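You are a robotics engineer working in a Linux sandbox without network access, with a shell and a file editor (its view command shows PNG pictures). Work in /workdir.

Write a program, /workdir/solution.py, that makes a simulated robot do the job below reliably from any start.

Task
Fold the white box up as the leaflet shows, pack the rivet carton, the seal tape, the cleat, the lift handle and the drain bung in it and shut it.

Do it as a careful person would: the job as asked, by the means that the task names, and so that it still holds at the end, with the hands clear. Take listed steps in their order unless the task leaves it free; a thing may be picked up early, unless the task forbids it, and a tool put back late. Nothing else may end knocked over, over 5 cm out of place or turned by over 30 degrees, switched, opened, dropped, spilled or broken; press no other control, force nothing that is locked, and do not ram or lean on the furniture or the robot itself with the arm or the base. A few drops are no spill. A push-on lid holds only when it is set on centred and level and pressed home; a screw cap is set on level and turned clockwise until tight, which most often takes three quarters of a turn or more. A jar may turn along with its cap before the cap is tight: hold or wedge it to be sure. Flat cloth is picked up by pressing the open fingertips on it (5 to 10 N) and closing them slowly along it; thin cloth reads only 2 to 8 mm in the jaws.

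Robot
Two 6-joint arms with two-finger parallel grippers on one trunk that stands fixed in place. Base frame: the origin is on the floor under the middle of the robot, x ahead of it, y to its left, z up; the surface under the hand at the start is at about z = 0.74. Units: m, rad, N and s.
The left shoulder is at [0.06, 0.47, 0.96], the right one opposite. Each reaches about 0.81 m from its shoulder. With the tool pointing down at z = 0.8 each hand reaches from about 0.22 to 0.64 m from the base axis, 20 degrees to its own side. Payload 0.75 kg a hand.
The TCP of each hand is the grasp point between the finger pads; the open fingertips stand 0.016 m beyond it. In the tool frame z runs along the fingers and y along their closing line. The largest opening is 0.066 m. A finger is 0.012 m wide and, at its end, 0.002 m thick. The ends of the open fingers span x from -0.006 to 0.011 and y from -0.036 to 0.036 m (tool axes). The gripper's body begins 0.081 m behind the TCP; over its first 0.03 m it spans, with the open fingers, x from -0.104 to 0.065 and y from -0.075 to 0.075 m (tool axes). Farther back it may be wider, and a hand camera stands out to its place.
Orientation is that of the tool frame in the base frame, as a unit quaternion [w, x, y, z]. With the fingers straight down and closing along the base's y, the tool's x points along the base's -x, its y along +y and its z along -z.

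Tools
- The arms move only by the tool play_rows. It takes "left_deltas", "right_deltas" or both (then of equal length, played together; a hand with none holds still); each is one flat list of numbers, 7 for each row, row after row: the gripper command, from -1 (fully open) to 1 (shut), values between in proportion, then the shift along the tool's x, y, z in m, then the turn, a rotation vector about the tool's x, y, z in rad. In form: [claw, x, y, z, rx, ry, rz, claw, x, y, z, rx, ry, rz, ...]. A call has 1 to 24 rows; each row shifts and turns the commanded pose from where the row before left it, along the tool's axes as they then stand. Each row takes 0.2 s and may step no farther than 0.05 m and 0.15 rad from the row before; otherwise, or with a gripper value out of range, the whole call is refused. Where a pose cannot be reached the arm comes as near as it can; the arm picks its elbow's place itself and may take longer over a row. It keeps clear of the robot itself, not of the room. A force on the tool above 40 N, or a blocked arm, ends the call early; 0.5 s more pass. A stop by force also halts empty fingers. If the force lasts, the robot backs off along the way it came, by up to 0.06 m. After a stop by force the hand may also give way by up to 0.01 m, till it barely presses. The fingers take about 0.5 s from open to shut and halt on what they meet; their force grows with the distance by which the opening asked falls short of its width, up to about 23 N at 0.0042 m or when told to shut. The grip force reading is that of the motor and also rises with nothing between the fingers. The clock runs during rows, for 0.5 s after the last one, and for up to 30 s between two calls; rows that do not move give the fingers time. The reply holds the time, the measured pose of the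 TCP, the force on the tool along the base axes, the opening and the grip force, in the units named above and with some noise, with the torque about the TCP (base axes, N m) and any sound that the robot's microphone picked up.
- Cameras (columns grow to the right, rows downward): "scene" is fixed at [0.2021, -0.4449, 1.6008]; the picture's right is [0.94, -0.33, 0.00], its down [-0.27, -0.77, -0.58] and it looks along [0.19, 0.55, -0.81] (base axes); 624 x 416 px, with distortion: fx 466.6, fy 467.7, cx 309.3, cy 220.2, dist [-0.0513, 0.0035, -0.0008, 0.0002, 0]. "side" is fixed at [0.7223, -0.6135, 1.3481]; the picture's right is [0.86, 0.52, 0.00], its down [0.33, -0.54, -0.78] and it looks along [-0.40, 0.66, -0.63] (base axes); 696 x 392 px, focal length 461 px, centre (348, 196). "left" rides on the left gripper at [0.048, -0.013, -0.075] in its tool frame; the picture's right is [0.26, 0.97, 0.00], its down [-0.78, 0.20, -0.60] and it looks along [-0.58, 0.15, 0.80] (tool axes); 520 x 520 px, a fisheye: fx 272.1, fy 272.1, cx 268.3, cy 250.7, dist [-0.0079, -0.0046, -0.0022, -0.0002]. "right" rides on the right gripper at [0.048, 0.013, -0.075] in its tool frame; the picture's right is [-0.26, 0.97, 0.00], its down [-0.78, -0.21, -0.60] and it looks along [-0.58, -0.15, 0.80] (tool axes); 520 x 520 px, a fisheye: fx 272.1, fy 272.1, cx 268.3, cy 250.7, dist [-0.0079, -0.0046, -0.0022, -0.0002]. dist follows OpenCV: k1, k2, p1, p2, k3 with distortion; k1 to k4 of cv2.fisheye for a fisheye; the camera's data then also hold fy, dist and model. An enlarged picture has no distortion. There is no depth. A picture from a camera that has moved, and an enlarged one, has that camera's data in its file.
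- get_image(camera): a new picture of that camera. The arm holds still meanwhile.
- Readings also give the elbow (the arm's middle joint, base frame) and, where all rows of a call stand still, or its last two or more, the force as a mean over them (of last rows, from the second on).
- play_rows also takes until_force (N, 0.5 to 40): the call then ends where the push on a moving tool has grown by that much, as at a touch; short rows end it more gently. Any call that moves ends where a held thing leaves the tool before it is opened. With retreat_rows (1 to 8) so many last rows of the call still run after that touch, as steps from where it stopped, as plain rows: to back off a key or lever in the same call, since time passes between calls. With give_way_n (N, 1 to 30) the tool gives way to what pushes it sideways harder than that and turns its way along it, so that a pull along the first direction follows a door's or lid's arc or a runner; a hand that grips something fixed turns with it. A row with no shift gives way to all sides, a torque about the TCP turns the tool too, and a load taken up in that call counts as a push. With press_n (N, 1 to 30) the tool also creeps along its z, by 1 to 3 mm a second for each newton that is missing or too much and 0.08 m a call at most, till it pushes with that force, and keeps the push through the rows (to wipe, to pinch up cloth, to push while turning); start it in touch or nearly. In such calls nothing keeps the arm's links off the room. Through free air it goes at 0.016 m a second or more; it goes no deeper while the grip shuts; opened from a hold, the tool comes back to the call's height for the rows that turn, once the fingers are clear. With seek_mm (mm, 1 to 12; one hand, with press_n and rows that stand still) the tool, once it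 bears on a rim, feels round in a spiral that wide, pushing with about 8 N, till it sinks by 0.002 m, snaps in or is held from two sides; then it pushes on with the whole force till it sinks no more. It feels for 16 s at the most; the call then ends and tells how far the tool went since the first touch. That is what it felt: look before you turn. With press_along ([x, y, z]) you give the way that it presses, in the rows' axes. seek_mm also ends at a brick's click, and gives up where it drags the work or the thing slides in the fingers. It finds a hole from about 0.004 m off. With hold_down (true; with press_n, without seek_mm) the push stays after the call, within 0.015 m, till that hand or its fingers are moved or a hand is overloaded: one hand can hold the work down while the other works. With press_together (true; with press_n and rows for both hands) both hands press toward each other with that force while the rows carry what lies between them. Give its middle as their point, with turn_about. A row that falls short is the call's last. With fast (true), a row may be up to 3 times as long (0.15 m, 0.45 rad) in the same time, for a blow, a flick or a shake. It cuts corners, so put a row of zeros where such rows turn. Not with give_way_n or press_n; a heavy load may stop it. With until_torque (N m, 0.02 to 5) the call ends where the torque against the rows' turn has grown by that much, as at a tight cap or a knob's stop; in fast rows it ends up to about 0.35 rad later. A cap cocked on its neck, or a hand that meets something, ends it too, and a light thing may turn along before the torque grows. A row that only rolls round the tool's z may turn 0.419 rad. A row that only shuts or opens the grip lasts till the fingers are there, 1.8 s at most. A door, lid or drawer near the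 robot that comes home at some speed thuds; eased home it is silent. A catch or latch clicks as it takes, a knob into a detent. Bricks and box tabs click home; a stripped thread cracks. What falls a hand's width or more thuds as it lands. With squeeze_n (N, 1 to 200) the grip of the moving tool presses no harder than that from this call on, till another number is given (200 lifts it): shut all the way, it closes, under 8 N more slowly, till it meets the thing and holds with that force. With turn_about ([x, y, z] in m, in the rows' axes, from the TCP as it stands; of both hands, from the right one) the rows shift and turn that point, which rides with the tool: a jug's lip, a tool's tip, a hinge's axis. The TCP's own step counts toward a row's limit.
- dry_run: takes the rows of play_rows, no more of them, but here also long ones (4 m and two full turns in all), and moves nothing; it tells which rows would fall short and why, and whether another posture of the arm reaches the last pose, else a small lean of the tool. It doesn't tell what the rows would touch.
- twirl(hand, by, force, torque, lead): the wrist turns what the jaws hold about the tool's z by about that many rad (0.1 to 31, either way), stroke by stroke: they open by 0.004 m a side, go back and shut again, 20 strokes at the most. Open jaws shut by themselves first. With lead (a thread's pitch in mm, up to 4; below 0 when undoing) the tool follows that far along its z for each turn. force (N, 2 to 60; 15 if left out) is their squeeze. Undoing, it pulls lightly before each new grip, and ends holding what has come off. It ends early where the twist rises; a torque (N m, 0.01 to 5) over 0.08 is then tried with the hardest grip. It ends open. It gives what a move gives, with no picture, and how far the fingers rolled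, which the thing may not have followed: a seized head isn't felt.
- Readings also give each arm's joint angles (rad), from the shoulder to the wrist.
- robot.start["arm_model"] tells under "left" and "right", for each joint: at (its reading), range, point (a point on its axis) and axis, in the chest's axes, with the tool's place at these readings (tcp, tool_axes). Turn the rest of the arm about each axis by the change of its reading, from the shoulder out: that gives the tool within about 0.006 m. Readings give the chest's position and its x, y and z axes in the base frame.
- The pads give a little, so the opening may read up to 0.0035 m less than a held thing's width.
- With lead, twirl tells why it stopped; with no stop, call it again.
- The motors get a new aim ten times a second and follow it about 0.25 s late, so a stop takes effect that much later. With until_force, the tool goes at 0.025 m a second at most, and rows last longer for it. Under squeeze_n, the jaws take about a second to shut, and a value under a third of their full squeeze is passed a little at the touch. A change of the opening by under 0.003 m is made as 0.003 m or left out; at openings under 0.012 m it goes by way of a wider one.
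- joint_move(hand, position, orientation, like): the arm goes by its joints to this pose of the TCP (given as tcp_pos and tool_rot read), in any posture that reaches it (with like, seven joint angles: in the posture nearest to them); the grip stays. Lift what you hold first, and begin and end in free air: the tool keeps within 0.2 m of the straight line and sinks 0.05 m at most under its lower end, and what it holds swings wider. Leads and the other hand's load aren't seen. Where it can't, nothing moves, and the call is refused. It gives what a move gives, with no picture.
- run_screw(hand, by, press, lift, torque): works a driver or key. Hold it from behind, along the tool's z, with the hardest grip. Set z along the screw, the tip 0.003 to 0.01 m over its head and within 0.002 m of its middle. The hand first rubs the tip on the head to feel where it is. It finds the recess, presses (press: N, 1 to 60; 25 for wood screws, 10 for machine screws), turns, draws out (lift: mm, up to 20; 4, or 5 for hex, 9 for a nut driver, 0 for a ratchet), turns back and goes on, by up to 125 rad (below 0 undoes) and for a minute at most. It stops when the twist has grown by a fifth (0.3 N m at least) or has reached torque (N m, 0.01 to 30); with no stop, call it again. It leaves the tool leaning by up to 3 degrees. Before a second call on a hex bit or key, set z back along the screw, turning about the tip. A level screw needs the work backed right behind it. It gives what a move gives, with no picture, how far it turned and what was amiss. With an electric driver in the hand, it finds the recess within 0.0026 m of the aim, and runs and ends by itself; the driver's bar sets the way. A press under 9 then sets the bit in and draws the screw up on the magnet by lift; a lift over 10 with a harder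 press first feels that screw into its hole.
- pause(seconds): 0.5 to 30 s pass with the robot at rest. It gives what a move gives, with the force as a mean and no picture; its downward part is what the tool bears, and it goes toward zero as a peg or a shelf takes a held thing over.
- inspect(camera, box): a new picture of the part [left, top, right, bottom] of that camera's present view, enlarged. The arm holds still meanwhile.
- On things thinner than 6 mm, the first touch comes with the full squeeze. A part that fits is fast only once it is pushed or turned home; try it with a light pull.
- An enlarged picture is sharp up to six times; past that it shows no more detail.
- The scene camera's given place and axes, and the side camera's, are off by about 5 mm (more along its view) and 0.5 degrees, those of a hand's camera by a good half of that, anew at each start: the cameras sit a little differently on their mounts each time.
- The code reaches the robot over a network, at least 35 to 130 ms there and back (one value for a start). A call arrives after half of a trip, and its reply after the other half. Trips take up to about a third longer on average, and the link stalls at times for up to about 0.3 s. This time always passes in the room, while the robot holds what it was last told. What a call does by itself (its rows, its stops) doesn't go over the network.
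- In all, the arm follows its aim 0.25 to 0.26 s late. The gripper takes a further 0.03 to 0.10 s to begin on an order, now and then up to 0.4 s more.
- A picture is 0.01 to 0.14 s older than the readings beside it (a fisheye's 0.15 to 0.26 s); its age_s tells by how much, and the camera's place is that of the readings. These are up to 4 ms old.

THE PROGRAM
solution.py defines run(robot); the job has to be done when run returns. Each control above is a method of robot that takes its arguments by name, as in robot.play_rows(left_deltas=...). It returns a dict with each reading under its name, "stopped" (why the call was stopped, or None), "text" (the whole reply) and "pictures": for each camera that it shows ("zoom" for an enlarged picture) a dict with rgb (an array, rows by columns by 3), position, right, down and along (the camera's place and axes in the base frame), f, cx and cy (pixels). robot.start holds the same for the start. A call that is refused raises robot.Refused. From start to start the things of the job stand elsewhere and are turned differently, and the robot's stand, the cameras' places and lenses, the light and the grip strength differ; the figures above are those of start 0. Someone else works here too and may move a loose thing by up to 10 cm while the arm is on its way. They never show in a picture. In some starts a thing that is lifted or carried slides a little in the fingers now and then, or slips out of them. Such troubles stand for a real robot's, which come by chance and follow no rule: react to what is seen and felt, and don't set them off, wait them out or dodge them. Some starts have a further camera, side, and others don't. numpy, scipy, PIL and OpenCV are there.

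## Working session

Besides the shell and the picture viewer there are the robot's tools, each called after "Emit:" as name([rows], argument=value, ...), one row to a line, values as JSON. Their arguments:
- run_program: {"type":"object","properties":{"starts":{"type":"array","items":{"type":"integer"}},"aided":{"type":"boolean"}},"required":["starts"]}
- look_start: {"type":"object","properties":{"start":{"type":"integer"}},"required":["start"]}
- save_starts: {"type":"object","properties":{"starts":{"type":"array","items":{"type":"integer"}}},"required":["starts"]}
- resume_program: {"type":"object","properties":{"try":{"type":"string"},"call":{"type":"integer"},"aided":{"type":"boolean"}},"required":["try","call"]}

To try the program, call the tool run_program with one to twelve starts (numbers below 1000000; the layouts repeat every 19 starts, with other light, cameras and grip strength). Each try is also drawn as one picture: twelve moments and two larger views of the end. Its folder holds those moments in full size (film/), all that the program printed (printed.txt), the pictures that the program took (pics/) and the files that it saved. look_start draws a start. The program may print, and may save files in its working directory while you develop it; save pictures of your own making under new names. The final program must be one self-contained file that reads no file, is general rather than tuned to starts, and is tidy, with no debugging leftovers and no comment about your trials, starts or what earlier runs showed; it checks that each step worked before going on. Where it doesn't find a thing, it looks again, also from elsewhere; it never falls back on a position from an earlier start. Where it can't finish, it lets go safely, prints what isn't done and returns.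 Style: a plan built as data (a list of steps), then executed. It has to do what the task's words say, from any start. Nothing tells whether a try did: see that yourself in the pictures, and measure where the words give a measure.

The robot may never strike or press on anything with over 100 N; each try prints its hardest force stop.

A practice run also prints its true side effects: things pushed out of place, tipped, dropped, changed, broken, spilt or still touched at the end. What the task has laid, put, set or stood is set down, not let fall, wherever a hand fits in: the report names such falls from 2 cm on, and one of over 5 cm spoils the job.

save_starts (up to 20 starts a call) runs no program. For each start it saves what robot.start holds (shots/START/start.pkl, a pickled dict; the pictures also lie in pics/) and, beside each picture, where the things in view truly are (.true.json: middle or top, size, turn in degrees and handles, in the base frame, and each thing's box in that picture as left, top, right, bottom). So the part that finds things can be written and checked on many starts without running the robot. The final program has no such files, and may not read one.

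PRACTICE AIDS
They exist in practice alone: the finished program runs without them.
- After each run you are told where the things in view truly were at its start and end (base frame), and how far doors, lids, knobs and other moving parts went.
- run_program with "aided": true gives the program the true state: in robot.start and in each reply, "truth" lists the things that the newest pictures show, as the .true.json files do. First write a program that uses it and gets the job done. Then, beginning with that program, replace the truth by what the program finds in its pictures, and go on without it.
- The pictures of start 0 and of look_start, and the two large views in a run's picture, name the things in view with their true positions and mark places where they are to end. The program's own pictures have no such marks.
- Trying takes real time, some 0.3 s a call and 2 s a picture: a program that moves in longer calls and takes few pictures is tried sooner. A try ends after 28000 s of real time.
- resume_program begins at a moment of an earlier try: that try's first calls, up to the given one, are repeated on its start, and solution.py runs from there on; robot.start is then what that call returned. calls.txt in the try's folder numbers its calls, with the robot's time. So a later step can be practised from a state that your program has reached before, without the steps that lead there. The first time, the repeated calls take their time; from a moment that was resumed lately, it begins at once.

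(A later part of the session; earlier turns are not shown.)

```bash
cd /workdir; cat dev/dryall.sh; cat dev/mk.py; cat dev/all.py; wc dev/{base,vision,body,things,rig,moves,packing,job,devtools}.py
```

```text
python3 dev/dry.py 0 1 2 3 4 5 6 7 8 > /tmp/d1 & python3 dev/dry.py 9 10 11 12 13 14 15 16 17 18 > /tmp/d2; wait; cat /tmp/d1 /tmp/d2 | sed -E 's/make_room>//g; s/the other arm/arm/g; s/left/L/g; s/right/R/g; s/:-?[0-9]+>[0-9]@[-0-9,]+//g' | cut -c1-${W:-330}
import sys,base64,glob
exp=sys.argv[1]; st=''
if len(sys.argv)>2: st=base64.b64encode(open(sorted(glob.glob(f'runs/{sys.argv[2]}*/snap_{sys.argv[3]}.pkl'))[0],'rb').read()).decode()
parts=open('dev/parts.txt').read().split()
src=''.join(open(f'dev/{n}.py').read() for n in parts+['devtools',exp])+f'\nSTATE = "{st}"\n'
compile(src,'s','exec'); open('solution.py','w').write(src)
def experiment(j):
    j.step = getattr(j, 'step', 0)
    while j.step < min(len(PLAN), UNTIL):
        what, step, args, creases = PLAN[j.step]
        for attempt in range(TRIES):
            try:
                if attempt:
                    j.stand_back()
                    if j.box: j.find_box(creases)
                step(j, *args); break
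            except Trouble as e:
                print('  TROUBLE', j.rig.robot.n, what, '-', str(e)[:100], [f.name for f in traceback.extract_tb(e.__traceback__) if hasattr(Job, f.name)])
                if j.box: peek(0, 0, 0.25)
        else: return
        j.step += 1; snap(what)
UNTIL, TRIES = 99, 3
   189    981   6463 dev/base.py
   426   2910  21025 dev/vision.py
   127    884   6499 dev/body.py
   121    980   6653 dev/things.py
   225   1356  11154 dev/rig.py
   256   1695  11036 dev/moves.py
    50    361   2900 dev/packing.py
   598   3360  32139 dev/job.py
   115    875   7060 dev/devtools.py
  2107  13402 104929 total
```

```bash
cd /workdir; cat dev/job.py
```

```text
# ---------------------------------------------------------------- the job
PARK = {"left": Goal([0.26, 0.42, 1.05], DOWN, OPEN), "right": Goal([0.27, -0.40, 1.03], DOWN, OPEN)}
# Where the hands look from: place, lean, its heading, the camera's side. First round the blank, then over the table.
ROUND_BLANK = {
    "left": [((0, 0.10, 0.20), 0, 0, 180), ((0, 0.12, 0.15), 30, -60, 110), ((0.04, 0.04, 0.14), 30, 20, 120),
             ((0, 0, 0.14), 10, -45, 60), ((-0.05, 0.04, 0.14), 30, -140, 100), ((0, -0.02, 0.18), 10, 120, 220)],
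    "right": [((0, -0.24, 0.20), 5, 90, 230), ((0, -0.16, 0.14), 35, 70, 270), ((0.05, -0.20, 0.13), 35, 10, 240),
              ((0, -0.12, 0.13), 50, 70, 150), ((-0.05, -0.18, 0.13), 35, 140, 300), ((0, -0.24, 0.12), 10, 60, 280)]}
OVER_TABLE = {
    "left": [((0.46, 0.08, 0.17), 10, -45, 140)],
    "right": [((0.47, -0.08, 0.17), 15, 45, 100), ((0.55, -0.20, 0.17), 10, 30, 190), ((0.35, -0.22, 0.17), 0, 0, 180)]}


class Job:
    def __init__(self, robot):
        self.rig, self.box, self.taken_at = Rig(robot), None, {}
        self.things = {entry[0]: Thing(*entry) for entry in THINGS}

    # ------------------------------------------------------------ looking
    def tour(self, hand, stations, origin=(0, 0)):
        views = []
        for place, tilt, heading, side in stations:
            goal = Goal(np.add([*origin, TABLE], place), aim(lean(tilt, heading), x=level(side)), OPEN)
            self.rig.move(speed=0.2, rest=2, **{hand: self.rig.way(hand, self.rig.goal[hand], goal)})
            views.append(self.rig.look(hand))
            self.rig.learn_trim(hand)
        return views

    def survey(self):
        """Find the blank, calibrate arms and cameras on it, and find what else is on the table."""
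        rig = self.rig
        rig.move(speed=0.2, **PARK)
        fixed, own = [rig.look(name) for name in rig.lenses if name not in HANDS], []
        rough = find_blank(fixed + [View(rig.robot.start["pictures"]["left"], "left")], [0.4, 0.1], 0.3,
                           np.radians(np.arange(-180, 180, 5)))[1]
        for h, farthest in zip(HANDS, (0.25, 0.16)):
            origin = np.clip(rough.t[:2, 3], (0.34, 0.05), (0.40, farthest))
            views = self.tour(h, ROUND_BLANK[h], origin) + self.tour(h, OVER_TABLE[h])
            rig.cal.mount[h] = find_mount(views, rig.cal.mount[h])
            rig.move(speed=0.2, **{h: PARK[h]})
            own += views
        box, used = rig.cal.add(fixed + own, rough)
        require(min(map(used.count, HANDS)) >= 3, "the blank was not seen well")
        for view in own:
            rig.place(view)
        self.box, overhead = box, Overhead(own)
        self.note_things(overhead)
        rig.ground.survey(overhead, box, self.loose_things())

    def loose_things(self, but=None):
        return [t for t in self.things.values() if t.t is not None and t is not but]

    def note_things(self, overhead):
        for thing in self.things.values():
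            score, t = thing.find(overhead, (0.48, -0.12), 0.3)
            thing.t = t if score > SEEN else None
            note_thing(thing, score, t)

    def pictures(self, hands, margin):
        balls = box_balls(self.box)[:, :3]
        middle = (balls.min(0) + balls.max(0)) / 2
        radius = np.linalg.norm(balls - middle, axis=1).max() + margin
        return [self.rig.look(name) if name in HANDS else self.rig.look(name, middle, radius)
                for name in self.rig.lenses if name in hands or name not in HANDS]

    def watch(self, *hands, shift=0.012, loose=None):
        """Fit the box to new pictures from the fixed cameras and these hands."""
        box, views = self.box.copy(), self.pictures(hands, shift)
        matched, sought = locate(box, views, shift, loose or {})
        compare(box, views, matched, sought, loose)
        require(matched.sum() > max(60, 0.35 * sought.sum()), "the box is not seen where it should be")
        self.box = box

    def find_box(self, creases, shift=0.13):
        """Look for the box with both hands, from one side after another."""
        loose = {name: (-10, 125) for name in creases}
        for heading in (0, 50, -50):
            x, y = np.clip(self.box.t[:2, 3], (0.3, 0.05), (0.42, 0.3))
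            self.tour("left", [((x, y + 0.1, 0.25), 15, -60, 150 + heading)])
            self.tour("right", [((x, y - 0.22, 0.2), 30, 70, 250 + heading)])
            with contextlib.suppress(Trouble):
                return self.watch(*HANDS, shift=shift, loose=loose)
        raise Trouble("the box was not found")

    # ------------------------------------------------------------ small moves
    def local(self, hand):
        """The fingertips in the box's axes (mm)."""
        return (self.rig.tip(hand)[:3, 3] - [*self.box.t[:2, 3], TABLE]) @ rz(self.box.yaw) * 1000

    def go(self, hand, goal, above=0.0):
        """Travel to a place in free air; the other hand gives way if it is idle."""
        rig, other = self.rig, self.rig.goal[OTHER[hand]]
        if other.gap > 0.02 and not other.push.any() and rig.rooms(**rig.goal | {hand: goal})["the other arm"] < 0.02:
            rig.travel(OTHER[hand], PARK[OTHER[hand]], box_balls(self.box))
        rig.travel(hand, goal.but(UP * above, push=(0, 0, 0)), box_balls(self.box))

    def park(self, *hands):
        for h in hands or HANDS:
            if np.linalg.norm(self.rig.goal[h].p - PARK[h].p) > 0.01:
                self.go(h, PARK[h])

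    def press(self, **goals):
        for h, goal in goals.items():
            self.go(h, goal, 0.012)
            self.rig.settle(h, 0.002, tries=2)
        self.rig.move(speed=0.04, **goals)

    def hold(self, goal):
        if np.linalg.norm(goal.p - self.rig.goal["right"].p) > 0.012:
            self.press(right=goal)

    def lift(self, *hands, by=0.05):
        self.rig.move(rest=1, **{h: [self.rig.here(h), self.rig.here(h).but(UP * by)] for h in hands})

    def take(self, hand, goal, gap, thick=BOARD):
        """Come in with open jaws and shut them on board of that thickness."""
        self.rig.move(speed=0.07, **{hand: goal.but(gap=gap)})
        require(np.linalg.norm(self.rig.miss(hand)) < 0.009, "the fingers met something")
        self.rig.settle(hand, 0.002, tries=2)
        self.rig.move(rest=2, **{hand: goal})
        require(0.3 * thick < self.rig.gap(hand) < thick + 0.003, "the fingers missed the board")

    def let_go(self, hand, gap, back=0.04):
        here = self.rig.here(hand).but(gap=gap)
        self.rig.move(rest=1, **{hand: [here, here, here, backed(here, back)]})

    def hold_tray(self):
        if np.linalg.norm(wall_grip(self.box).p - self.rig.goal["right"].p) > 0.02:
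            self.go("right", backed(wall_grip(self.box), 0.055, 0.04))
            self.watch("right")
            self.take("right", wall_grip(self.box), 0.04, 3 * BOARD)
            self.rig.move(right=self.rig.goal["right"].but(push=-4 * UP))

    def leave_tray(self):
        if np.linalg.norm(wall_grip(self.box).p - self.rig.goal["right"].p) < 0.02:
            self.let_go("right", 0.03, 0.06)

    # ------------------------------------------------------------ making room
    def best_place(self, paths, things, wanted=0.006):
        """The place for the box, near where it lies, that leaves the hands most room for their paths."""
        rig, now = self.rig, np.array([*self.box.t[:2, 3], self.box.yaw])
        shape = box_balls(self.box.put(0, 0, 0), 0.015)

        def merit(p, least):
            cost, balls = 0.012 * np.linalg.norm((p - now) * [1, 1, 0.15]), shape.copy()
            balls[:, :2] = shape[:, :2] @ rz(p[2])[:2, :2].T + p[:2]
            room = wanted if p is now else min(wanted, rig.ground.room(balls) - 0.003, off_deck(balls) - 0.003)
            for thing in things:
                room = min(room, 0.2 * (cdist(balls[:, :2], thing.t[None, :2, 3]).min() - 0.06))
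            for path in paths(self.box.put(*p)) if room - cost > least else ():
                room = min(room, rig.room(**path)) if room - cost > least else room
            return room - cost

        stay = merit(now, -1)
        best = stay + 0.002, now
        if stay < 0.001:
            grid = list(itertools.product(np.arange(0.30, 0.47, 0.03), np.arange(0.06, 0.31, 0.04), (-0.4, -0.2, 0, 0.2)))
            steps = np.array(list(itertools.product((-1, 0, 1), repeat=3))) * [0.01, 0.014, 0.07]
            for k in range(3):
                for p in best[1] + steps / k if k else np.array(grid):
                    best = max(best, (merit(p, best[0]), p), key=first)
            note_place(stay, best, paths)
        return self.box.put(*best[1])

    def make_room(self, paths, things=()):
        """Bring the box to where the hands have room for these paths and for taking these things."""
        for attempt in range(7):
            step = difference(self.best_place(paths, things).t, self.box.t)
            length = np.linalg.norm(step * [1, 1, 1, 0, 0, 0.15])
            if length < 0.008:
                return
            way = [self.box.put(*(self.box.t[:2, 3] + k * step[:2]), self.box.yaw + k * step[5]) for k in np.linspace(0, 1, 6)]
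            sides = [s for s in SIDES if self.box[SIDES[s]] > 75]
            self.leave_tray()
            self.drag(way, sides) if sides else self.slide(way, length, 5 + 1.5 * attempt)

    def slide(self, way, length, force):
        """Slide the flat blank with both hands pressing on it, as far as they have room; it follows them only in part."""
        rig = self.rig
        for count in (6, 4, 3):
            pads = {h: rig.roomiest({h: [pad(box, h, u, v, tilt, skew) for box in way[:count]]} for v in vs for skew in (0, -20, 20)
                                    for tilt in (20, 32, 44) for u in (0, -60, 70))[h]
                    for h, vs in zip(HANDS, ((150, 40), (-155, -100)))}
            if rig.room(**pads) > -0.002:
                break
        self.press(**{h: pads[h][0] for h in HANDS})
        drag = {h: force * unit(pads[h][-1].p - pads[h][0].p) for h in HANDS}
        rig.move(speed=0.14, **{h: [g.but(0.08 * (g.p - pads[h][0].p), push=g.push + drag[h]) for g in pads[h][1:]] for h in HANDS})
        self.box = way[count // 2]
        self.lift(*HANDS, by=0.08)
        self.watch(*HANDS, shift=0.025 + 0.55 * length)

    def drag(self, way, sides):
        """Move the box by one of its upright sides."""
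        self.park("right")
        path = self.rig.roomiest({"left": [side_grip(box, s, tilt) for box in way]} for tilt in (0, 20) for s in sides)["left"]
        self.go("left", backed(path[0], 0.05, 0.034))
        self.take("left", path[0], 0.034)
        self.rig.move(left=[g.but(UP * 0.001) for g in path])
        self.box = way[-1]
        self.let_go("left", 0.034, 0.09)
        self.watch("left", shift=0.025)

    # ------------------------------------------------------------ folding
    def fold_side(self, s):
        if self.box[SIDES[s]] < 3:
            self.start_side(s)
        if self.box[SIDES[s]] < 14:
            self.wedge_side(s)
        if self.box[SIDES[s]] < 82:
            self.raise_side(s)

    def start_side(self, s):
        """Pinch the side's front ear by its edges and roll it up, so that the side stays off the table."""
        rig, name = self.rig, SIDES[s]
        self.make_room(lambda box: [{"left": [ear_pinch(box, s, 106, -143, 50, 0)] + ear_roll(box, s, (25, 48))},
                                    side_hands(box, s)])
        self.park("right")
        self.go("left", ear_pinch(self.box, s, 106, -143, 50, 0), 0.014)
        self.watch("left")
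        box = self.box
        rig.move(speed=0.03, left=[ear_pinch(box, s, u, -143, 50, 0) for u in (106, 102)])
        rig.settle("left", 0.001, (1, 0, 1))
        for force in (0, 5):
            rig.move(speed=0.03, left=ear_pinch(box, s, 102, -129.5, 50, force))
        rig.move(speed=0.06, rest=3, left=[ear_pinch(box, s, 104).but(gap=0.028)] * 2 + ear_roll(box, s, [5], 8)
                 + ear_roll(box, s, (12, 24, 36, 48), 17))
        show("roll", "left"), peek(r=0, cams=["left"])
        rig.move(speed=0.06, rest=1, left=ear_roll(box, s, [38], 10) + ear_roll(box, s, [28])
                 + [ear_roll(box, s, [22])[0].but(gap=0.048)])
        self.box[name] = 20
        self.go("left", side_push(self.box, s, 20, 20), 0.05)
        self.watch("left", shift=0.045, loose={name: (0, 40)})
        require(self.box[name] > 1, "the side did not come off the table")

    def wedge_side(self, s):
        """Bend the side up far enough for an upright finger to push it."""
        rig, name, start = self.rig, SIDES[s], self.box[SIDES[s]]
        self.make_room(lambda box: [{"left": [side_wedge(box, s, start, 8), side_wedge(box, s, 50)], "right": front_pins(box)[0]}])
        box = self.box
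        self.press(left=side_wedge(box, s, start, 8, 0, -2), right=front_pins(box)[0])
        rig.move(speed=0.03, rest=3, left=[side_wedge(box, s, start, 0, 9, -2)]
                 + [side_wedge(box, s, a, 0, 10, 4) for a in np.linspace(start, 52, 5)])
        show("wedge"), peek(r=0, cams=["left"])
        rig.move(left=[side_wedge(box, s, 25), side_wedge(box, s, 25, 25)])
        self.box[name] = 22
        self.lift("left")
        self.watch("left", shift=0.025, loose={name: (0, 40)})
        require(self.box[name] > 12, "the side did not bend up")

    def raise_side(self, s):
        """Push the side over, well past upright, so that it springs back to upright."""
        rig, name, start = self.rig, SIDES[s], min(self.box[SIDES[s]], 80)
        self.make_room(lambda box: [side_hands(box, s)])
        self.go("left", side_push(self.box, s, start, 12), 0.04)
        self.hold(front_pins(self.box)[0])
        rig.move(speed=0.07, left=[side_push(self.box, s, start, 12)]
                 + [side_push(self.box, s, a) for a in np.linspace(start, 155, 10)])
        for angle in range(159, 176, 4):
            u, _, z = self.local("left")
            if np.degrees(np.arctan2(z - 3.3, abs(u) - 68.5)) < 147:
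                rig.move(rest=2, left=side_push(self.box, s, angle))
        rig.wait(2)
        show("over", "left"), peek()
        rig.move(speed=0.08, left=[side_push(self.box, s, a, 4) for a in (125, 105, 86)] + [side_push(self.box, s, 70, 10)])
        self.box[name] = 87
        self.lift("left", by=0.07)
        self.watch("left", loose={name: (10, 120), ear_name(s, -1): (-50, 10), ear_name(s, 1): (-50, 10)})
        require(self.box[name] > 80, "the side does not stay up")

    def fold_ear(self, s, end):
        rig, name = self.rig, ear_name(s, end)

        def hands(box):
            path = ear_turn(box, s, end, np.linspace(box[name], 155, 10))
            return rig.roomiest({"left": [path[0].but(gap=0.036)] + path, "right": goal} for goal in front_pins(box))

        if self.box[name] < 75:
            self.make_room(lambda box: [hands(box)])
            self.hold(hands(self.box)["right"])
            opened, *path = hands(self.box)["left"]
            self.go("left", opened, 0.035)
< truncated lines 285-320 >
... tabs find their slots."""
        rig = self.rig
        if self.box["front"] < 80:
            self.make_room(lambda box: [{"left": floor_pin(box), "right": roll_path(box)[::5]},
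                                        {"right": [wall_pinch(box, 5, 15, 30), wall_pinch(box, -12, 35, 36)]}])
            self.press(left=floor_pin(self.box))
            self.go("right", backed(roll_path(self.box)[0], 0.01))
            self.watch("left")
            rig.move(speed=0.05, right=roll_path(self.box))
            show("rolled", "right"), peek(0, -60, 0.13)
            self.lift("left", by=0.1)
            self.park("left")
            rig.move(right=[wall_pinch(self.box, 5, 15, 32).but(-0.003 * UP), wall_pinch(self.box, -12, 35, 36)])
            rig.settle("right", 0.002)
            show("tilted", "right"), peek(0, -60, 0.13)
            rig.move(rest=5, right=wall_pinch(self.box, -12, 35, 0))
            show("shut", "right"), peek(0, -60, 0.13)
            require(rig.gap("right") < 0.013, "the double wall did not shut")
            rig.move(rest=2, right=wall_pinch(self.box, -5, 35, 0).but(push=-8 * UP))
            for squeeze in (12, 8, 5, 3):
                rig.move(rest=6, squeeze=squeeze, right=rig.goal["right"])
            self.box = self.box.copy({"front": 90, "top": 81, "inner": 99})
            self.let_go("right", 0.04, 0.09)
            self.watch("right", shift=0.02, loose={"front": (30, 95)})
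        require(self.box["front"] > 80, "the front wall sprang back")

    def lock_front(self):
        """Press the wall's top till both tabs have clicked."""
        self.park("right")
        for u, force in ((0, 9), (-55, 14), (50, 14), (0, 24)):
            if self.rig.clicks < 2:
                self.press(**self.rig.roomiest({"left": ridge_press(self.box, u, tilt, force)} for tilt in (4, 12, 20)))
                show("ridge", "left"), peek(0, -60, 0.13)
        require(self.rig.clicks >= 2, "the tabs did not click")
        self.box.lock()
        self.park("left")

    def stand_lid(self):
        """Tip the tray so that the flap comes off the table, and lift the lid by it till the back wall's crease gives."""
        rig = self.rig

        def paths(box):
            flap = flap_turn(pitched(box, 19), [(0, 0, 0)])[0]
            return [{"right": [wall_grip(box), wall_grip(pitched(box, 22))], "left": [backed(flap, 0.04, 0.064), flap]},
                    {"right": wall_grip(box), "left": flap_turn(box, [(35, 0, 0), (60, 7, 0), (90, 14, 0)])}]

        if self.box["back"] < 28:
            self.make_room(paths)
            self.hold_tray()
            flat, back = self.box, self.box["back"]
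            rig.move(rest=1, right=[wall_grip(pitched(flat, a)).but(push=-3 * UP) for a in (7, 15, 22)])
            self.box = pitched(flat, 20)
            self.go("left", backed(flap_turn(self.box, [(back, 0, 0)])[0], 0.04, 0.064))
            self.watch("left", loose={"back": (back - 12, back + 12)})
            self.take("left", flap_turn(self.box, [self.box.lid_angles])[0], 0.064)
            steps = [(pitched(self.box, 19 - 19 * k), (35 * k, 0, 0)) for k in (0.33, 0.66, 1)]
            rig.move(right=[wall_grip(box).but(push=-4 * UP) for box, _ in steps],
                     left=[flap_turn(box, [angles])[0] for box, angles in steps])
            self.box = pitched(self.box, 0)
            rig.move(rest=12, left=flap_turn(self.box, np.linspace((35, 0, 0), (90, 14, 0), 6)))
            rig.move(left=flap_turn(self.box, np.linspace((90, 14, 0), (45, 0, 0), 5)))
            self.box["back"] = 40
            self.let_go("left", 0.05)
            self.watch("left", loose={"back": (0, 80)})
        require(self.box["back"] > 26, "the lid does not stay off the table")

    def fold_wing(self, s):
        """Turn the wing in by its faces."""
        rig, name = self.rig, SIDES[s] + " wing"

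        def path(box, count):
            return wing_turn(box, s, np.linspace(box[name], 138, count))

        if self.box[name] < 60:
            self.make_room(lambda box: [{"right": wall_grip(box), "left": [backed(path(box, 1)[0], 0.05, 0.05)] + path(box, 4)}])
            self.hold_tray()
            self.go("left", backed(path(self.box, 1)[0], 0.05, 0.05))
            self.watch("left", loose={"back": (20, 65)})
            self.take("left", path(self.box, 1)[0], 0.05)
            rig.move(speed=0.07, rest=8, left=path(self.box, 9))
            rig.move(speed=0.07, left=wing_turn(self.box, s, (120, 105, 90, 78)))
            self.box[name] = 75
            self.let_go("left", 0.025, 0.06)
            self.watch("left", loose={"back": (20, 65), name: (0, 110)})
        require(self.box[name] > 55, "the wing does not stay up")

    def crease_wing(self, s):
        """Pinch the wing down on the lid, rolling the hand so that nothing has to slide; it springs back to square."""
        rig, name = self.rig, SIDES[s] + " wing"

        def path(box):
            return wing_pinch(box, s, ((74, 38), (95, 24), (116, 4), (132, -12), (143, -18), (165, 0)))

        if self.box[name] < 88:
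            self.make_room(lambda box: [{"right": wall_grip(box), "left": [backed(path(box)[0], 0.105, OPEN)] + path(box)[::2]}])
            self.hold_tray()
            self.go("left", backed(path(self.box)[0], 0.105, OPEN))
            self.watch("left", loose={"back": (20, 65)})
            rig.move(speed=0.07, left=path(self.box)[0].but(gap=OPEN))
            rig.settle("left", 0.002, tries=2)
            rig.move(speed=0.05, rest=14, left=path(self.box)[:1] * 2 + path(self.box))
            show(name, "left"), peek(0, 100, 0.16, w=80)
            rig.move(speed=0.07, left=wing_pinch(self.box, s, ((145, 8), (125, 17), (105, 25), (85, 32)), 8))
            self.box[name] = 93
            self.let_go("left", OPEN, 0.105)
            self.watch("left", loose={"back": (20, 65), name: (50, 110)})
        require(self.box[name] >= 88, "the wing does not stay square")

    def fold_flap(self):
        rig = self.rig

        def path(box, count):
            return flap_turn(box, np.linspace(box.lid_angles, (35, 0, 118), count))

        if self.box["flap"] < 55:
            self.make_room(lambda box: [{"right": wall_grip(box), "left": [backed(path(box, 1)[0], 0.04, 0.05)] + path(box, 4)}])
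            self.hold_tray()
            self.go("left", backed(path(self.box, 1)[0], 0.04, 0.05))
            self.watch("left", loose={"back": (15, 65)})
            self.take("left", path(self.box, 1)[0], 0.05)
            rig.move(rest=12, left=path(self.box, 9))
            rig.move(left=flap_turn(self.box, np.linspace((35, 0, 118), (42, 0, 66), 5)))
            self.box["flap"] = 66
            self.let_go("left", 0.03)
            self.watch("left", loose={"back": (10, 80), "flap": (0, 110)})
        self.leave_tray()
        require(self.box["flap"] > 50, "the flap does not stay up")

    # ------------------------------------------------------------ packing
    def ready_tray(self):
        """Bring the tray within the right hand's reach."""
        self.make_room(lambda box: [slot_reach(box, "right", thing) for thing in self.things.values()], self.loose_things())
        self.park()

    def seek_thing(self, thing, places):
        """Look for a thing from above each of these places in turn, then all over the table."""
        for p in places:
            (hand, goal), = self.rig.roomiest({h: look_down(h, p, tilt)} for tilt in (0, 20, 40) for h in HANDS[::-1]).items()
            self.park(OTHER[hand])
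            self.go(hand, goal)
            if self.sight(thing, hand, p):
                return
        self.park()
        views = [view for h in HANDS for view in self.tour(h, OVER_TABLE[h]) + (self.park(h) or [])]
        self.note_things(Overhead(views))
        require(thing.t is not None, f"the {thing.name} was not found")

    def sight(self, thing, hand, near):
        score, t = thing.find(Overhead([self.rig.look(hand)]), near, 0.12)
        thing.t = t if score > SEEN else None
        note_thing(thing, score, t)
        return score > SEEN

    def pack(self, name):
        rig, thing = self.rig, self.things[name]
        for _ in range(8):
            if thing.t is None:
                self.seek_thing(thing, [])
            rig.ground.mark(self.loose_things())
            self.make_room(lambda box: [rig.roomiest(slot_reach(box, h, thing) for h in HANDS)], [thing])
            rig.ground.mark(self.loose_things(but=thing))
            planned, (hand, grip, place) = thing.t, Packer(rig, self.box, thing).plan()
            print("   plan", hand, grip, in_tray(self.box, place))
            self.park(OTHER[hand])
            self.go(hand, grasp(thing, thing.t, *grip).but(gap=OPEN), CARRY)
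            if not self.sight(thing, hand, planned[:3, 3]):
                self.seek_thing(thing, [planned[:3, 3]])
            elif thing.align(planned) and self.shift(thing, hand, grip, place) and in_tray(self.box, place):
                del self.things[name]
                return
        raise Trouble(f"the {name} could not be held")

    def shift(self, thing, hand, grip, place):
        """Take a thing and set it down at a place; tells whether it got there."""
        rig, width = self.rig, thing.width(grip[0])
        take, drop = grasp(thing, thing.t, *grip), grasp(thing, place, *grip).but(gap=0)

        def held():
            return bool(abs(rig.gap(hand) - width) < 0.3 * width + 0.003)

        rig.move(**{hand: raised(take, 0.028)})
        rig.settle(hand, 0.0015, tries=2)
        rig.move(speed=0.05, **{hand: take})
        show("take", hand)
        require(rig.miss(hand)[2] > -0.007, "the fingers met something")
        rig.move(rest=7, squeeze=thing.squeeze, **{hand: take.but(gap=0)})
        self.taken_at[hand], rig.lost_at = take, take.p
        show("shut", hand)
        for path in ([take.but(UP * CARRY, gap=0)], rig.way(hand, take.but(UP * CARRY), drop.but(UP * CARRY))):
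            if held():
                rig.move(speed=0.12, squeeze=thing.squeeze, **{hand: path})
        if held():
            rig.settle(hand, 0.0015, tries=2, squeeze=thing.squeeze)
            peek(r=0, cams=[hand])
            rig.move(speed=0.05, squeeze=thing.squeeze, **{hand: drop})
        show("drop", hand)
        arrived = held()
        del self.taken_at[hand]
        here = rig.here(hand).but(gap=rig.gap(hand) + 0.007)
        rig.move(**{hand: [here] * 4 + [raised(here, 0.025), raised(here, 0.025).but(UP * (CARRY - 0.025))] * arrived})
        thing.t = place
        if not arrived:
            self.seek_thing(thing, [rig.lost_at])
        return arrived

    # ------------------------------------------------------------ shutting
    def shut_lid(self):
        """Raise the back wall, fold the lid down with the wings inside, tuck the flap in and press the lid home."""
        rig = self.rig
        rig.ground.mark(self.loose_things())
        self.make_room(lambda box: [{"left": lid_raise(box)[::3], "right": wall_stop(box)},
                                    {"left": [lid_push(box, a, 60) for a in (62, 68, 81)],
                                     "right": [flap_push(box, *a) for a in ((62, 64), (68, 116), (76, 110))]}])
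        self.park()
        self.find_box(["back"], 0.015)
        box = self.box
        self.go("left", lid_raise(box)[0])
        self.press(right=wall_stop(box))
        self.box = box.copy({"back": 50, "lid": 38})
        rig.move(speed=0.08, left=lid_raise(box))
        rig.move(speed=0.04, left=[lid_push(box, a, 60, 2) for a in np.linspace(max(box["lid"], 30), 66, 4)])
        _, v, z = self.local("left")
        lid, flap = np.degrees(np.arctan2(76.5 - v, z - 50.6)) + 2, min(box["flap"], 90)
        show(f"lid {lid:.0f}"), peek(r=0, cams=["right"])
        require(lid > 56, "the wings did not go in")
        rig.move(left=rig.here("left").but(push=-3 * UP),
                 right=[wall_stop(box).but(push=(0, 0, 0))] + [at(box, (0, -108, z), lean(50, 90), 180, 0) for z in (70, 120)]
                 + [flap_push(box, lid, flap, 20)])
        rig.move(speed=0.04, right=[flap_push(box, lid, a) for a in np.linspace(flap, 118, 4)])
        show("tuck"), peek(r=0, cams=["right"])
        rig.move(speed=0.03, left=[lid_push(box, a, 60, 6) for a in (70, 76, 84)],
                 right=[flap_push(box, *a) for a in ((lid + 2, 118), (72, 116), (76, 110))])
        show("in"), peek(r=0, cams=["right"])
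        rig.move(right=[at(box, (0, -110, 75), lean(50, 90), 180, 0), at(box, (0, -150, 80), lean(50, 90), 180, 60)])
        show("away", "left")
        require(self.local("left")[2] < 66, "the flap did not go in")
        rig.move(speed=0.04, rest=3, left=lid_push(box, 90, 60, 20))
        show("down", "left"), peek(r=0, cams=["right"])
        self.box = box.copy({"back": 88, "lid": 92, "flap": 88})
        self.lift("left", by=0.12)
        rig.wait(3)
        self.pictures(HANDS, 0.1)

    # ------------------------------------------------------------ when a step has failed
    def stand_back(self):
        """Set down what is held, let go and take the hands away."""
        rig = self.rig
        for h in HANDS:
            with contextlib.suppress(Trouble):
                if h in self.taken_at:
                    back = self.taken_at.pop(h).but(gap=0)
                    above = rig.goal[h].but(UP * max(back.p[2] + CARRY - rig.goal[h].p[2], 0))
                    rig.move(squeeze=7, **{h: [above] + rig.way(h, above, back.but(UP * CARRY)) + [back]})
            with contextlib.suppress(Trouble):
                if np.linalg.norm(rig.goal[h].p - PARK[h].p) > 0.01:
                    self.let_go(h, min(rig.gap(h) + 0.016, OPEN), 0.06)
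        if self.box:
            self.box = pitched(self.box, 0)
            self.park()


FRONT, LID = ["front", "top", "inner"], ["back", "lid", "flap"]
# Each step: what it is, how it is done and with what, and the creases that it may have moved if it fails.
PLAN = [
    ("find the blank and the things", Job.survey, (), []),
    *[(f"fold the {SIDES[s]} side up", Job.fold_side, (s,), [SIDES[s], ear_name(s, -1), ear_name(s, 1)]) for s in (1, -1)],
    *[(f"fold the {ear_name(*ear)} in", Job.fold_ear, ear, [ear_name(*ear)]) for ear in ((-1, 1), (1, 1), (1, -1), (-1, -1))],
    ("raise the front wall", Job.raise_front, (), ["front"]),
    ("roll the inner wall over", Job.roll_front, (), FRONT),
    ("press the tabs home", Job.lock_front, (), []),
    ("lift the lid off the table", Job.stand_lid, (), ["back"]),
    *[(f"{verb} the {SIDES[s]} wing", step, (s,), ["back", SIDES[s] + " wing"])
      for s in (1, -1) for verb, step in (("fold", Job.fold_wing), ("crease", Job.crease_wing))],
    ("fold the flap", Job.fold_flap, (), LID),
    ("bring the tray near the things", Job.ready_tray, (), []),
    *[(f"pack the {entry[0]}", Job.pack, entry[:1], []) for entry in THINGS],
    ("shut the lid", Job.shut_lid, (), LID),
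    ("take the hands away", Job.park, (), []),
]
```

```bash
cd /workdir; python3 dev/mk.py all; W=260 bash dev/dryall.sh
```

```text
0 1 1 2 5 7 8 13 16 r r> r r r r cpu 14
1 2 5 7 8 16 r r r r> r r cpu 11
2 1 1 1 2 4 5 7 8 13 16 r r r> r r r cpu 15
3 1 2 5 7 8 13 16 [-7 L deck ready_tray>drag>let_go] r> r r r r r cpu 13
4 1 1 1 2 5 7 8 13 16:-44>-1@335,100,-4['4 R joints@0', '15 R joints@0', '1 R deck@0', '1 R joints@0', '4 R joints@0'] [-4 L deck ready_tray>drag>let_go] 16 l r 19 [-5 L deck pack>drag>take] r r> l r cpu 14
5 1 1 2 4 5 7 8 13 16 [-7 L deck ready_tray>drag>let_go] r r r r r cpu 14
6 1 1 1 2 5 7 8 13 16 r r r r r cpu 13
7 1 1 2 5 7 8 13 16 [-7 L deck ready_tray>drag>let_go] r r r> r r r cpu 13
8 1 1 1 2 5 7 8 13 16 r r r> r r r cpu 14
9 1 1 1 1 1 2:-43>-5@390,260,2['-2 L deck@0', '-4 R joints@0'] 2:-4>-2@390,260,2['-2 L deck@0', '-4 R joints@0'] 2:-4>-2@390,260,2['-4 R joints@0'] [-4 R joints fold_side>raise_side>hold>press] 6 7 8 10 13 16:-20>-10@315,114,6['0 R joints@0', '12 R things@0', 
10 1 1 2 5 7 8 16 r> r r r l r cpu 12
11 1 1 2 5 7 8 16:-65>-10@390,60,-13['8 R joints@0', '16 R things@0', '8 R things@0', '5 R joints@0', '6 R joints@0'] 16:-9>-7@390,60,-13['8 R joints@0', '16 R things@0', '8 R things@0', '5 R joints@0', '6 R joints@0'] l> r r> r 19 [-3 L things pack>drag>take]
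12 1 1 2 5 7 8 13 16 r r r l r cpu 12
13 1 1 2 4 5 7 8 16 r r r> r r r cpu 14
14 1 2 6 8 13 16 [-5 L deck ready_tray>drag>take] l> l l r r r cpu 11
15 1 1 2 5 7 8 16 r r r> r r l cpu 13
16 1 1 1 2 4 5 7 8 13 16 r> r r r r> r r cpu 16
17 1 2 5 7 8 13 16 [-5 L deck ready_tray>drag>take] r r r r r cpu 12
18 1 2 5 7 8 13 16:-6>-1@335,107,-6['3 R joints@0', '14 R joints@0', '0 R deck@0', '0 R joints@0', '2 R joints@0'] [-5 L deck ready_tray>drag>take] [-5 L deck ready_tray>drag>let_go] 16 r r 19 [-5 L deck pack>drag>take] r r> l l cpu 13
```

```bash
cd /workdir; cat dev/rig.py; cat dev/t.sh
```

```text
# ---------------------------------------------------------------- moving the soft arms
TIP = pose([0.003, 0.0, 0.016], np.eye(3))
FRICTION = np.array([0.005, 0.0125, 0.007, 0.0015, 0.001, 0.0045])
COMPLIANCE = 1 / np.array([250.0, 265.0, 227.0, 40.0, 40.0, 20.0])
OPEN = 0.066


def sag(hand, q):
    """How far the arm's own weight pulls each joint from its aim."""
    t, p, a = chain(hand, q)
    upper, fore, along, across = (np.cross(v, -UP) @ a.T for v in (p[2] - p[1], p[3] - p[2], t[:3, 2], t[:3, 0]))
    outer = fore + 0.06 * along
    return np.array([0, 42.6 * upper[1] + 38.1 * outer[1], 26.6 * outer[2], 11.6 * along[3] - 2.1 * across[3],
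                     8.8 * along[4] - 0.9 * across[4], 0]) / 1000


def aim(z, y=None, x=None):
    """Tool axes with the fingers along z and the closing line (or the camera's side) towards y (or x)."""
    z = unit(z)
    x = unit(np.cross(y, z)) if x is None else unit(x - z * (z @ x))
    return np.column_stack([x, np.cross(z, x), z])


class Goal:
    """Where the fingertips are to be, how far open, and with what force they push on the work."""

    def __init__(self, p, r, gap=None, push=(0, 0, 0)):
        self.p, self.r, self.gap, self.push = np.array(p, float), np.array(r), gap, np.array(push, float)

    def but(self, by=(0, 0, 0), **new):
        return Goal(**{"p": self.p + by, "r": self.r, "gap": self.gap, "push": self.push, **new})

    def towards(self, other, s):
        return Goal(self.p + s * (other.p - self.p), self.r @ rotm(s * rotv(self.r.T @ other.r)),
                    self.gap + s * (other.gap - self.gap), self.push + s * (other.push - self.push))


class Trouble(Exception):
    """A step did not work."""


def require(condition, otherwise):
    if not condition:
        raise Trouble(otherwise)


class Rig:
    """The robot with its calibration: takes true fingertip goals, gives true poses and pictures."""

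    def __init__(self, robot):
        self.robot, self.reply = robot, robot.start
        self.cal, self.ground = Calibration(robot.start), Ground()
        self.lenses = {name: Camera(pic) for name, pic in robot.start["pictures"].items()}
        self.aims, self.goal, self.slide = {}, {}, {}
        self.clicks, self.lost_at = 0, None
        self.trim = {h: np.zeros(3) for h in HANDS}
        for h in HANDS:
            q = self.joints(h)
            self.aims[h], self.goal[h], self.slide[h] = fk(h, q - sag(h, q)), self.here(h), np.zeros(6)
            if np.linalg.norm(rotv(DOWN @ self.aims[h][:3, :3])) < 0.03:
                self.aims[h][:3, :3] = DOWN

    def joints(self, hand):
        return ik(hand, read_pose(self.reply, hand))

    def tip(self, hand):
        return self.cal.tool(hand, self.joints(hand)) @ TIP

    def gap(self, hand):
        return self.reply[hand + "_grip_width"]

    def here(self, hand):
        t = self.tip(hand)
        return Goal(t[:3, 3], t[:3, :3], self.goal[hand].gap if hand in self.goal else self.gap(hand))

    def miss(self, hand):
        return self.goal[hand].p - self.tip(hand)[:3, 3]

    def joints_for(self, hand, goal):
        return self.cal.joints(hand, pose(goal.p, goal.r) @ inv(TIP))

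    def rooms(self, **goals):
        arms = {h: (self.joints_for(h, g), OPEN if g.gap is None else g.gap) for h, g in goals.items()}
        out = rooms(self.ground, arms)
        for h, goal in goals.items():
            if out[h + " joints"] < -0.015:
                out[h + " joints"] -= np.linalg.norm((self.cal.tool(h, arms[h][0]) @ TIP)[:3, 3] - goal.p)
        return out

    def room(self, **paths):
        """The least spare room while the hands go through these goals together."""
        paths = {h: p if isinstance(p, list) else [p] for h, p in paths.items()}
        for h, path in paths.items():
            if np.abs(np.diff([self.joints_for(h, g) for g in path], axis=0)).max(initial=0) > 3:
                return -0.05
        return min(min(self.rooms(**{h: p[min(k, len(p) - 1)] for h, p in paths.items()}).values())
                   for k in range(max(map(len, paths.values()))))

    def row(self, hand, goal, last_q):
        """One row towards a goal, allowing for the joints' sag, friction and give."""
        q = self.joints_for(hand, goal.but(self.trim[hand]))
        self.slide[hand] = np.clip(self.slide[hand] + (q - last_q) / 0.003, -1, 1)
        load = COMPLIANCE * (goal.push @ jacobian(hand, q)[:3])
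        step = inv(self.aims[hand]) @ fk(hand, q - sag(hand, q) + FRICTION * self.slide[hand] + load)
        shift, turn = step[:3, 3], rotv(step[:3, :3])
        shift, turn = shift / max(1, np.linalg.norm(shift) / 0.049), turn / max(1, np.linalg.norm(turn) / 0.149)
        self.aims[hand] = self.aims[hand] @ pose(shift, rotm(turn))
        return [float(np.clip(1 - 2 * goal.gap / OPEN, -1, 1)), *shift.tolist(), *turn.tolist()], q

    def move(self, speed=0.1, rest=0, trims=None, squeeze=200, **paths):
        """Lead the hands through their goals together."""
        todo = self.stations({h: p if isinstance(p, list) else [p] for h, p in paths.items()}, speed)
        todo += todo[-1:] * rest
        q = {h: self.joints_for(h, self.goal[h].but(self.trim[h])) for h in paths}
        for h in paths:
            angles = np.array([q[h]] + [self.joints_for(h, station[h]) for station in todo])
            if np.abs(np.diff(angles, axis=0)).max() > 2:
                raise Trouble(f"the {h} wrist cannot turn that far")
        self.guard(todo)
        self.trim.update(trims or {})
        while todo:
            rows, done = {h + "_deltas": [] for h in paths}, min(len(todo), 24)
            for station, h in itertools.product(todo[:done], paths):
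                row, q[h] = self.row(h, station[h], q[h])
                rows[h + "_deltas"] += row
            self.reply = self.robot.play_rows(squeeze_n=squeeze, **rows)
            self.clicks += self.reply["text"].count("click")
            stop = self.reply["stopped"] or "out of reach" in self.reply["text"] and "a hand could not reach"
            if stop:
                for h in paths:
                    self.aims[h], self.goal[h] = fk(h, self.joints(h) - sag(h, self.joints(h))), self.here(h)
                if "left the tool" not in stop:
                    raise Trouble(stop)
                self.lost_at = self.goal[h].p
                done = int(re.search(r"row (\d+)|$", stop).group(1) or done)
            self.goal.update(todo[done - 1])
            todo = todo[done:]

    def way(self, hand, a, b):
        """Goals from a to b along which the joints turn evenly, and the height changes evenly."""
        qa, qb = self.joints_for(hand, a), self.joints_for(hand, b)
        n = 1 + int(max(np.linalg.norm(b.p - a.p) / 0.033, np.linalg.norm((qb - qa)[3:]) / 0.12))
        tips = [self.cal.tool(hand, qa + (qb - qa) * k / n) @ TIP for k in range(1, n)]
        return [Goal([*t[:2, 3], z], t[:3, :3], b.gap) for t, z in zip(tips, np.linspace(a.p[2], b.p[2], n + 1)[1:])] + [b]

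    def travel(self, hand, goal, clear, below=0.0, squeeze=200):
        """Go up, over what is in the way (the balls clear, by below more) and down to a goal in free air."""
        start, other = self.goal[hand].but(push=(0, 0, 0)), OTHER[hand]
        best = (-1, None)
        for height in TABLE + below + np.array([0.05, 0.09, 0.13, 0.18, 0.24]):
            a, b = (g.but(UP * max(height - g.p[2], 0)) for g in (start, goal))
            way = self.way(hand, a, b)
            room = min(self.room(**{hand: way[::2], other: self.goal[other]}), min(
                min(apart(body(hand, self.joints_for(hand, g), OPEN), clear) - 0.025, g.p[2] - TABLE - 0.03) - below
                for g in way[::2]))
            if room > best[0] + 0.002:
                best = room, [a] + way + [goal]
            if room > 0.004:
                break
        self.move(speed=0.2, rest=1, squeeze=squeeze, **{hand: best[1]})
        self.learn_trim(hand)

    def settle(self, hand, within=0.001, axes=(1, 1, 1), tries=4, squeeze=200):
        """Trim the aim till the free fingertips are at their goal."""
        for _ in range(tries):
            miss = self.miss(hand) * axes
            if np.linalg.norm(miss) < within:
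                return
            self.move(trims={hand: np.clip(self.trim[hand] + 0.7 * miss, -0.02, 0.02)}, squeeze=squeeze,
                      **{hand: self.goal[hand]})

    def learn_trim(self, hand):
        self.trim[hand] = self.trim[hand] + 0.4 * self.miss(hand)

    def look(self, name, at=None, radius=None):
        """A calibrated picture, enlarged to a ball round a point if one is given."""
        q, lens = self.joints(name) if name in HANDS else None, self.lenses[name]
        t = self.cal.camera(name, q, lens.t)
        if at is None:
            pic = self.robot.get_image(camera=name)["pictures"][name]
        else:
            size = np.array(lens.rgb.shape[1::-1])
            u = np.clip(lens.lens((at - t[:3, 3]) @ t[:3, :3]), 10, size - 10)
            k = lens.f[0] * radius / np.linalg.norm(at - t[:3, 3])
            part = np.r_[np.maximum(u - k, 0), np.minimum(u + k, size)]
            pic = self.robot.inspect(camera=name, box=[int(v) for v in part])["pictures"]["zoom"]
        return self.place(View(pic, name, q))

    def place(self, view):
        view.t, view.mount = self.cal.camera(view.name, view.q, self.lenses[view.name].t), self.cal.mount.get(view.name)
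        return view

    def roomiest(self, options, enough=0.005):
        """The first of the options (paths by hand) that has room enough, else the one with most."""
        best = (-1, None)
        for paths in options:
            best = max(best, (self.room(**paths), paths), key=first)
            if best[0] > enough:
                break
        return best[1]

    def wait(self, seconds):
        for _ in range(int(np.ceil(seconds / 30))):
            self.reply = self.robot.pause(seconds=max(float(seconds / np.ceil(seconds / 30)), 0.5))

    def stations(self, paths, speed):
        """The hands' goals row by row; a hand whose list is shorter waits at its last."""
        out = [{h: self.goal[h] for h in paths}]
        for k in range(max(map(len, paths.values()))):
            ends = {h: path[min(k, len(path) - 1)] for h, path in paths.items()}
            legs = {h: (out[-1][h], g.but(gap=out[-1][h].gap if g.gap is None else g.gap)) for h, g in ends.items()}
            n = int(np.ceil(max(max(np.linalg.norm(b.p - a.p) / (0.2 * speed), np.linalg.norm(b.push - a.push) / 6,
                                    np.linalg.norm(rotv(a.r.T @ b.r)) / 0.13, 1) for a, b in legs.values())))
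            out += [{h: a.towards(b, j / n) for h, (a, b) in legs.items()} for j in range(1, n + 1)]
        return out[1:]

    def guard(self, stations):
        """Refuse a move that would lead into the table, the deck or the other arm."""
        now = self.rooms(**self.goal)
        for station in stations[::-2]:
            for kind, room in self.rooms(**self.goal | station).items():
                if room < min(TOUCHING.get(kind.split()[-1], -1), now[kind] - 0.002):
                    raise Trouble(f"no room ({kind})")
# t.sh RUNPREFIX : troubles only
for d in runs/$1*; do echo "# ${d#runs/} $(grep '== snap' $d/out.txt | tail -2 | head -1 | cut -c9-)"; grep -E "TROUBLE|Error|File|\?\?|!!" $d/out.txt | grep -v "click\|(left hand): the held thing left" | sed -E 's/^ *//; s/ +/ /g; s/\(the readings.*//' | cut -c1-${W:-160}; done
```

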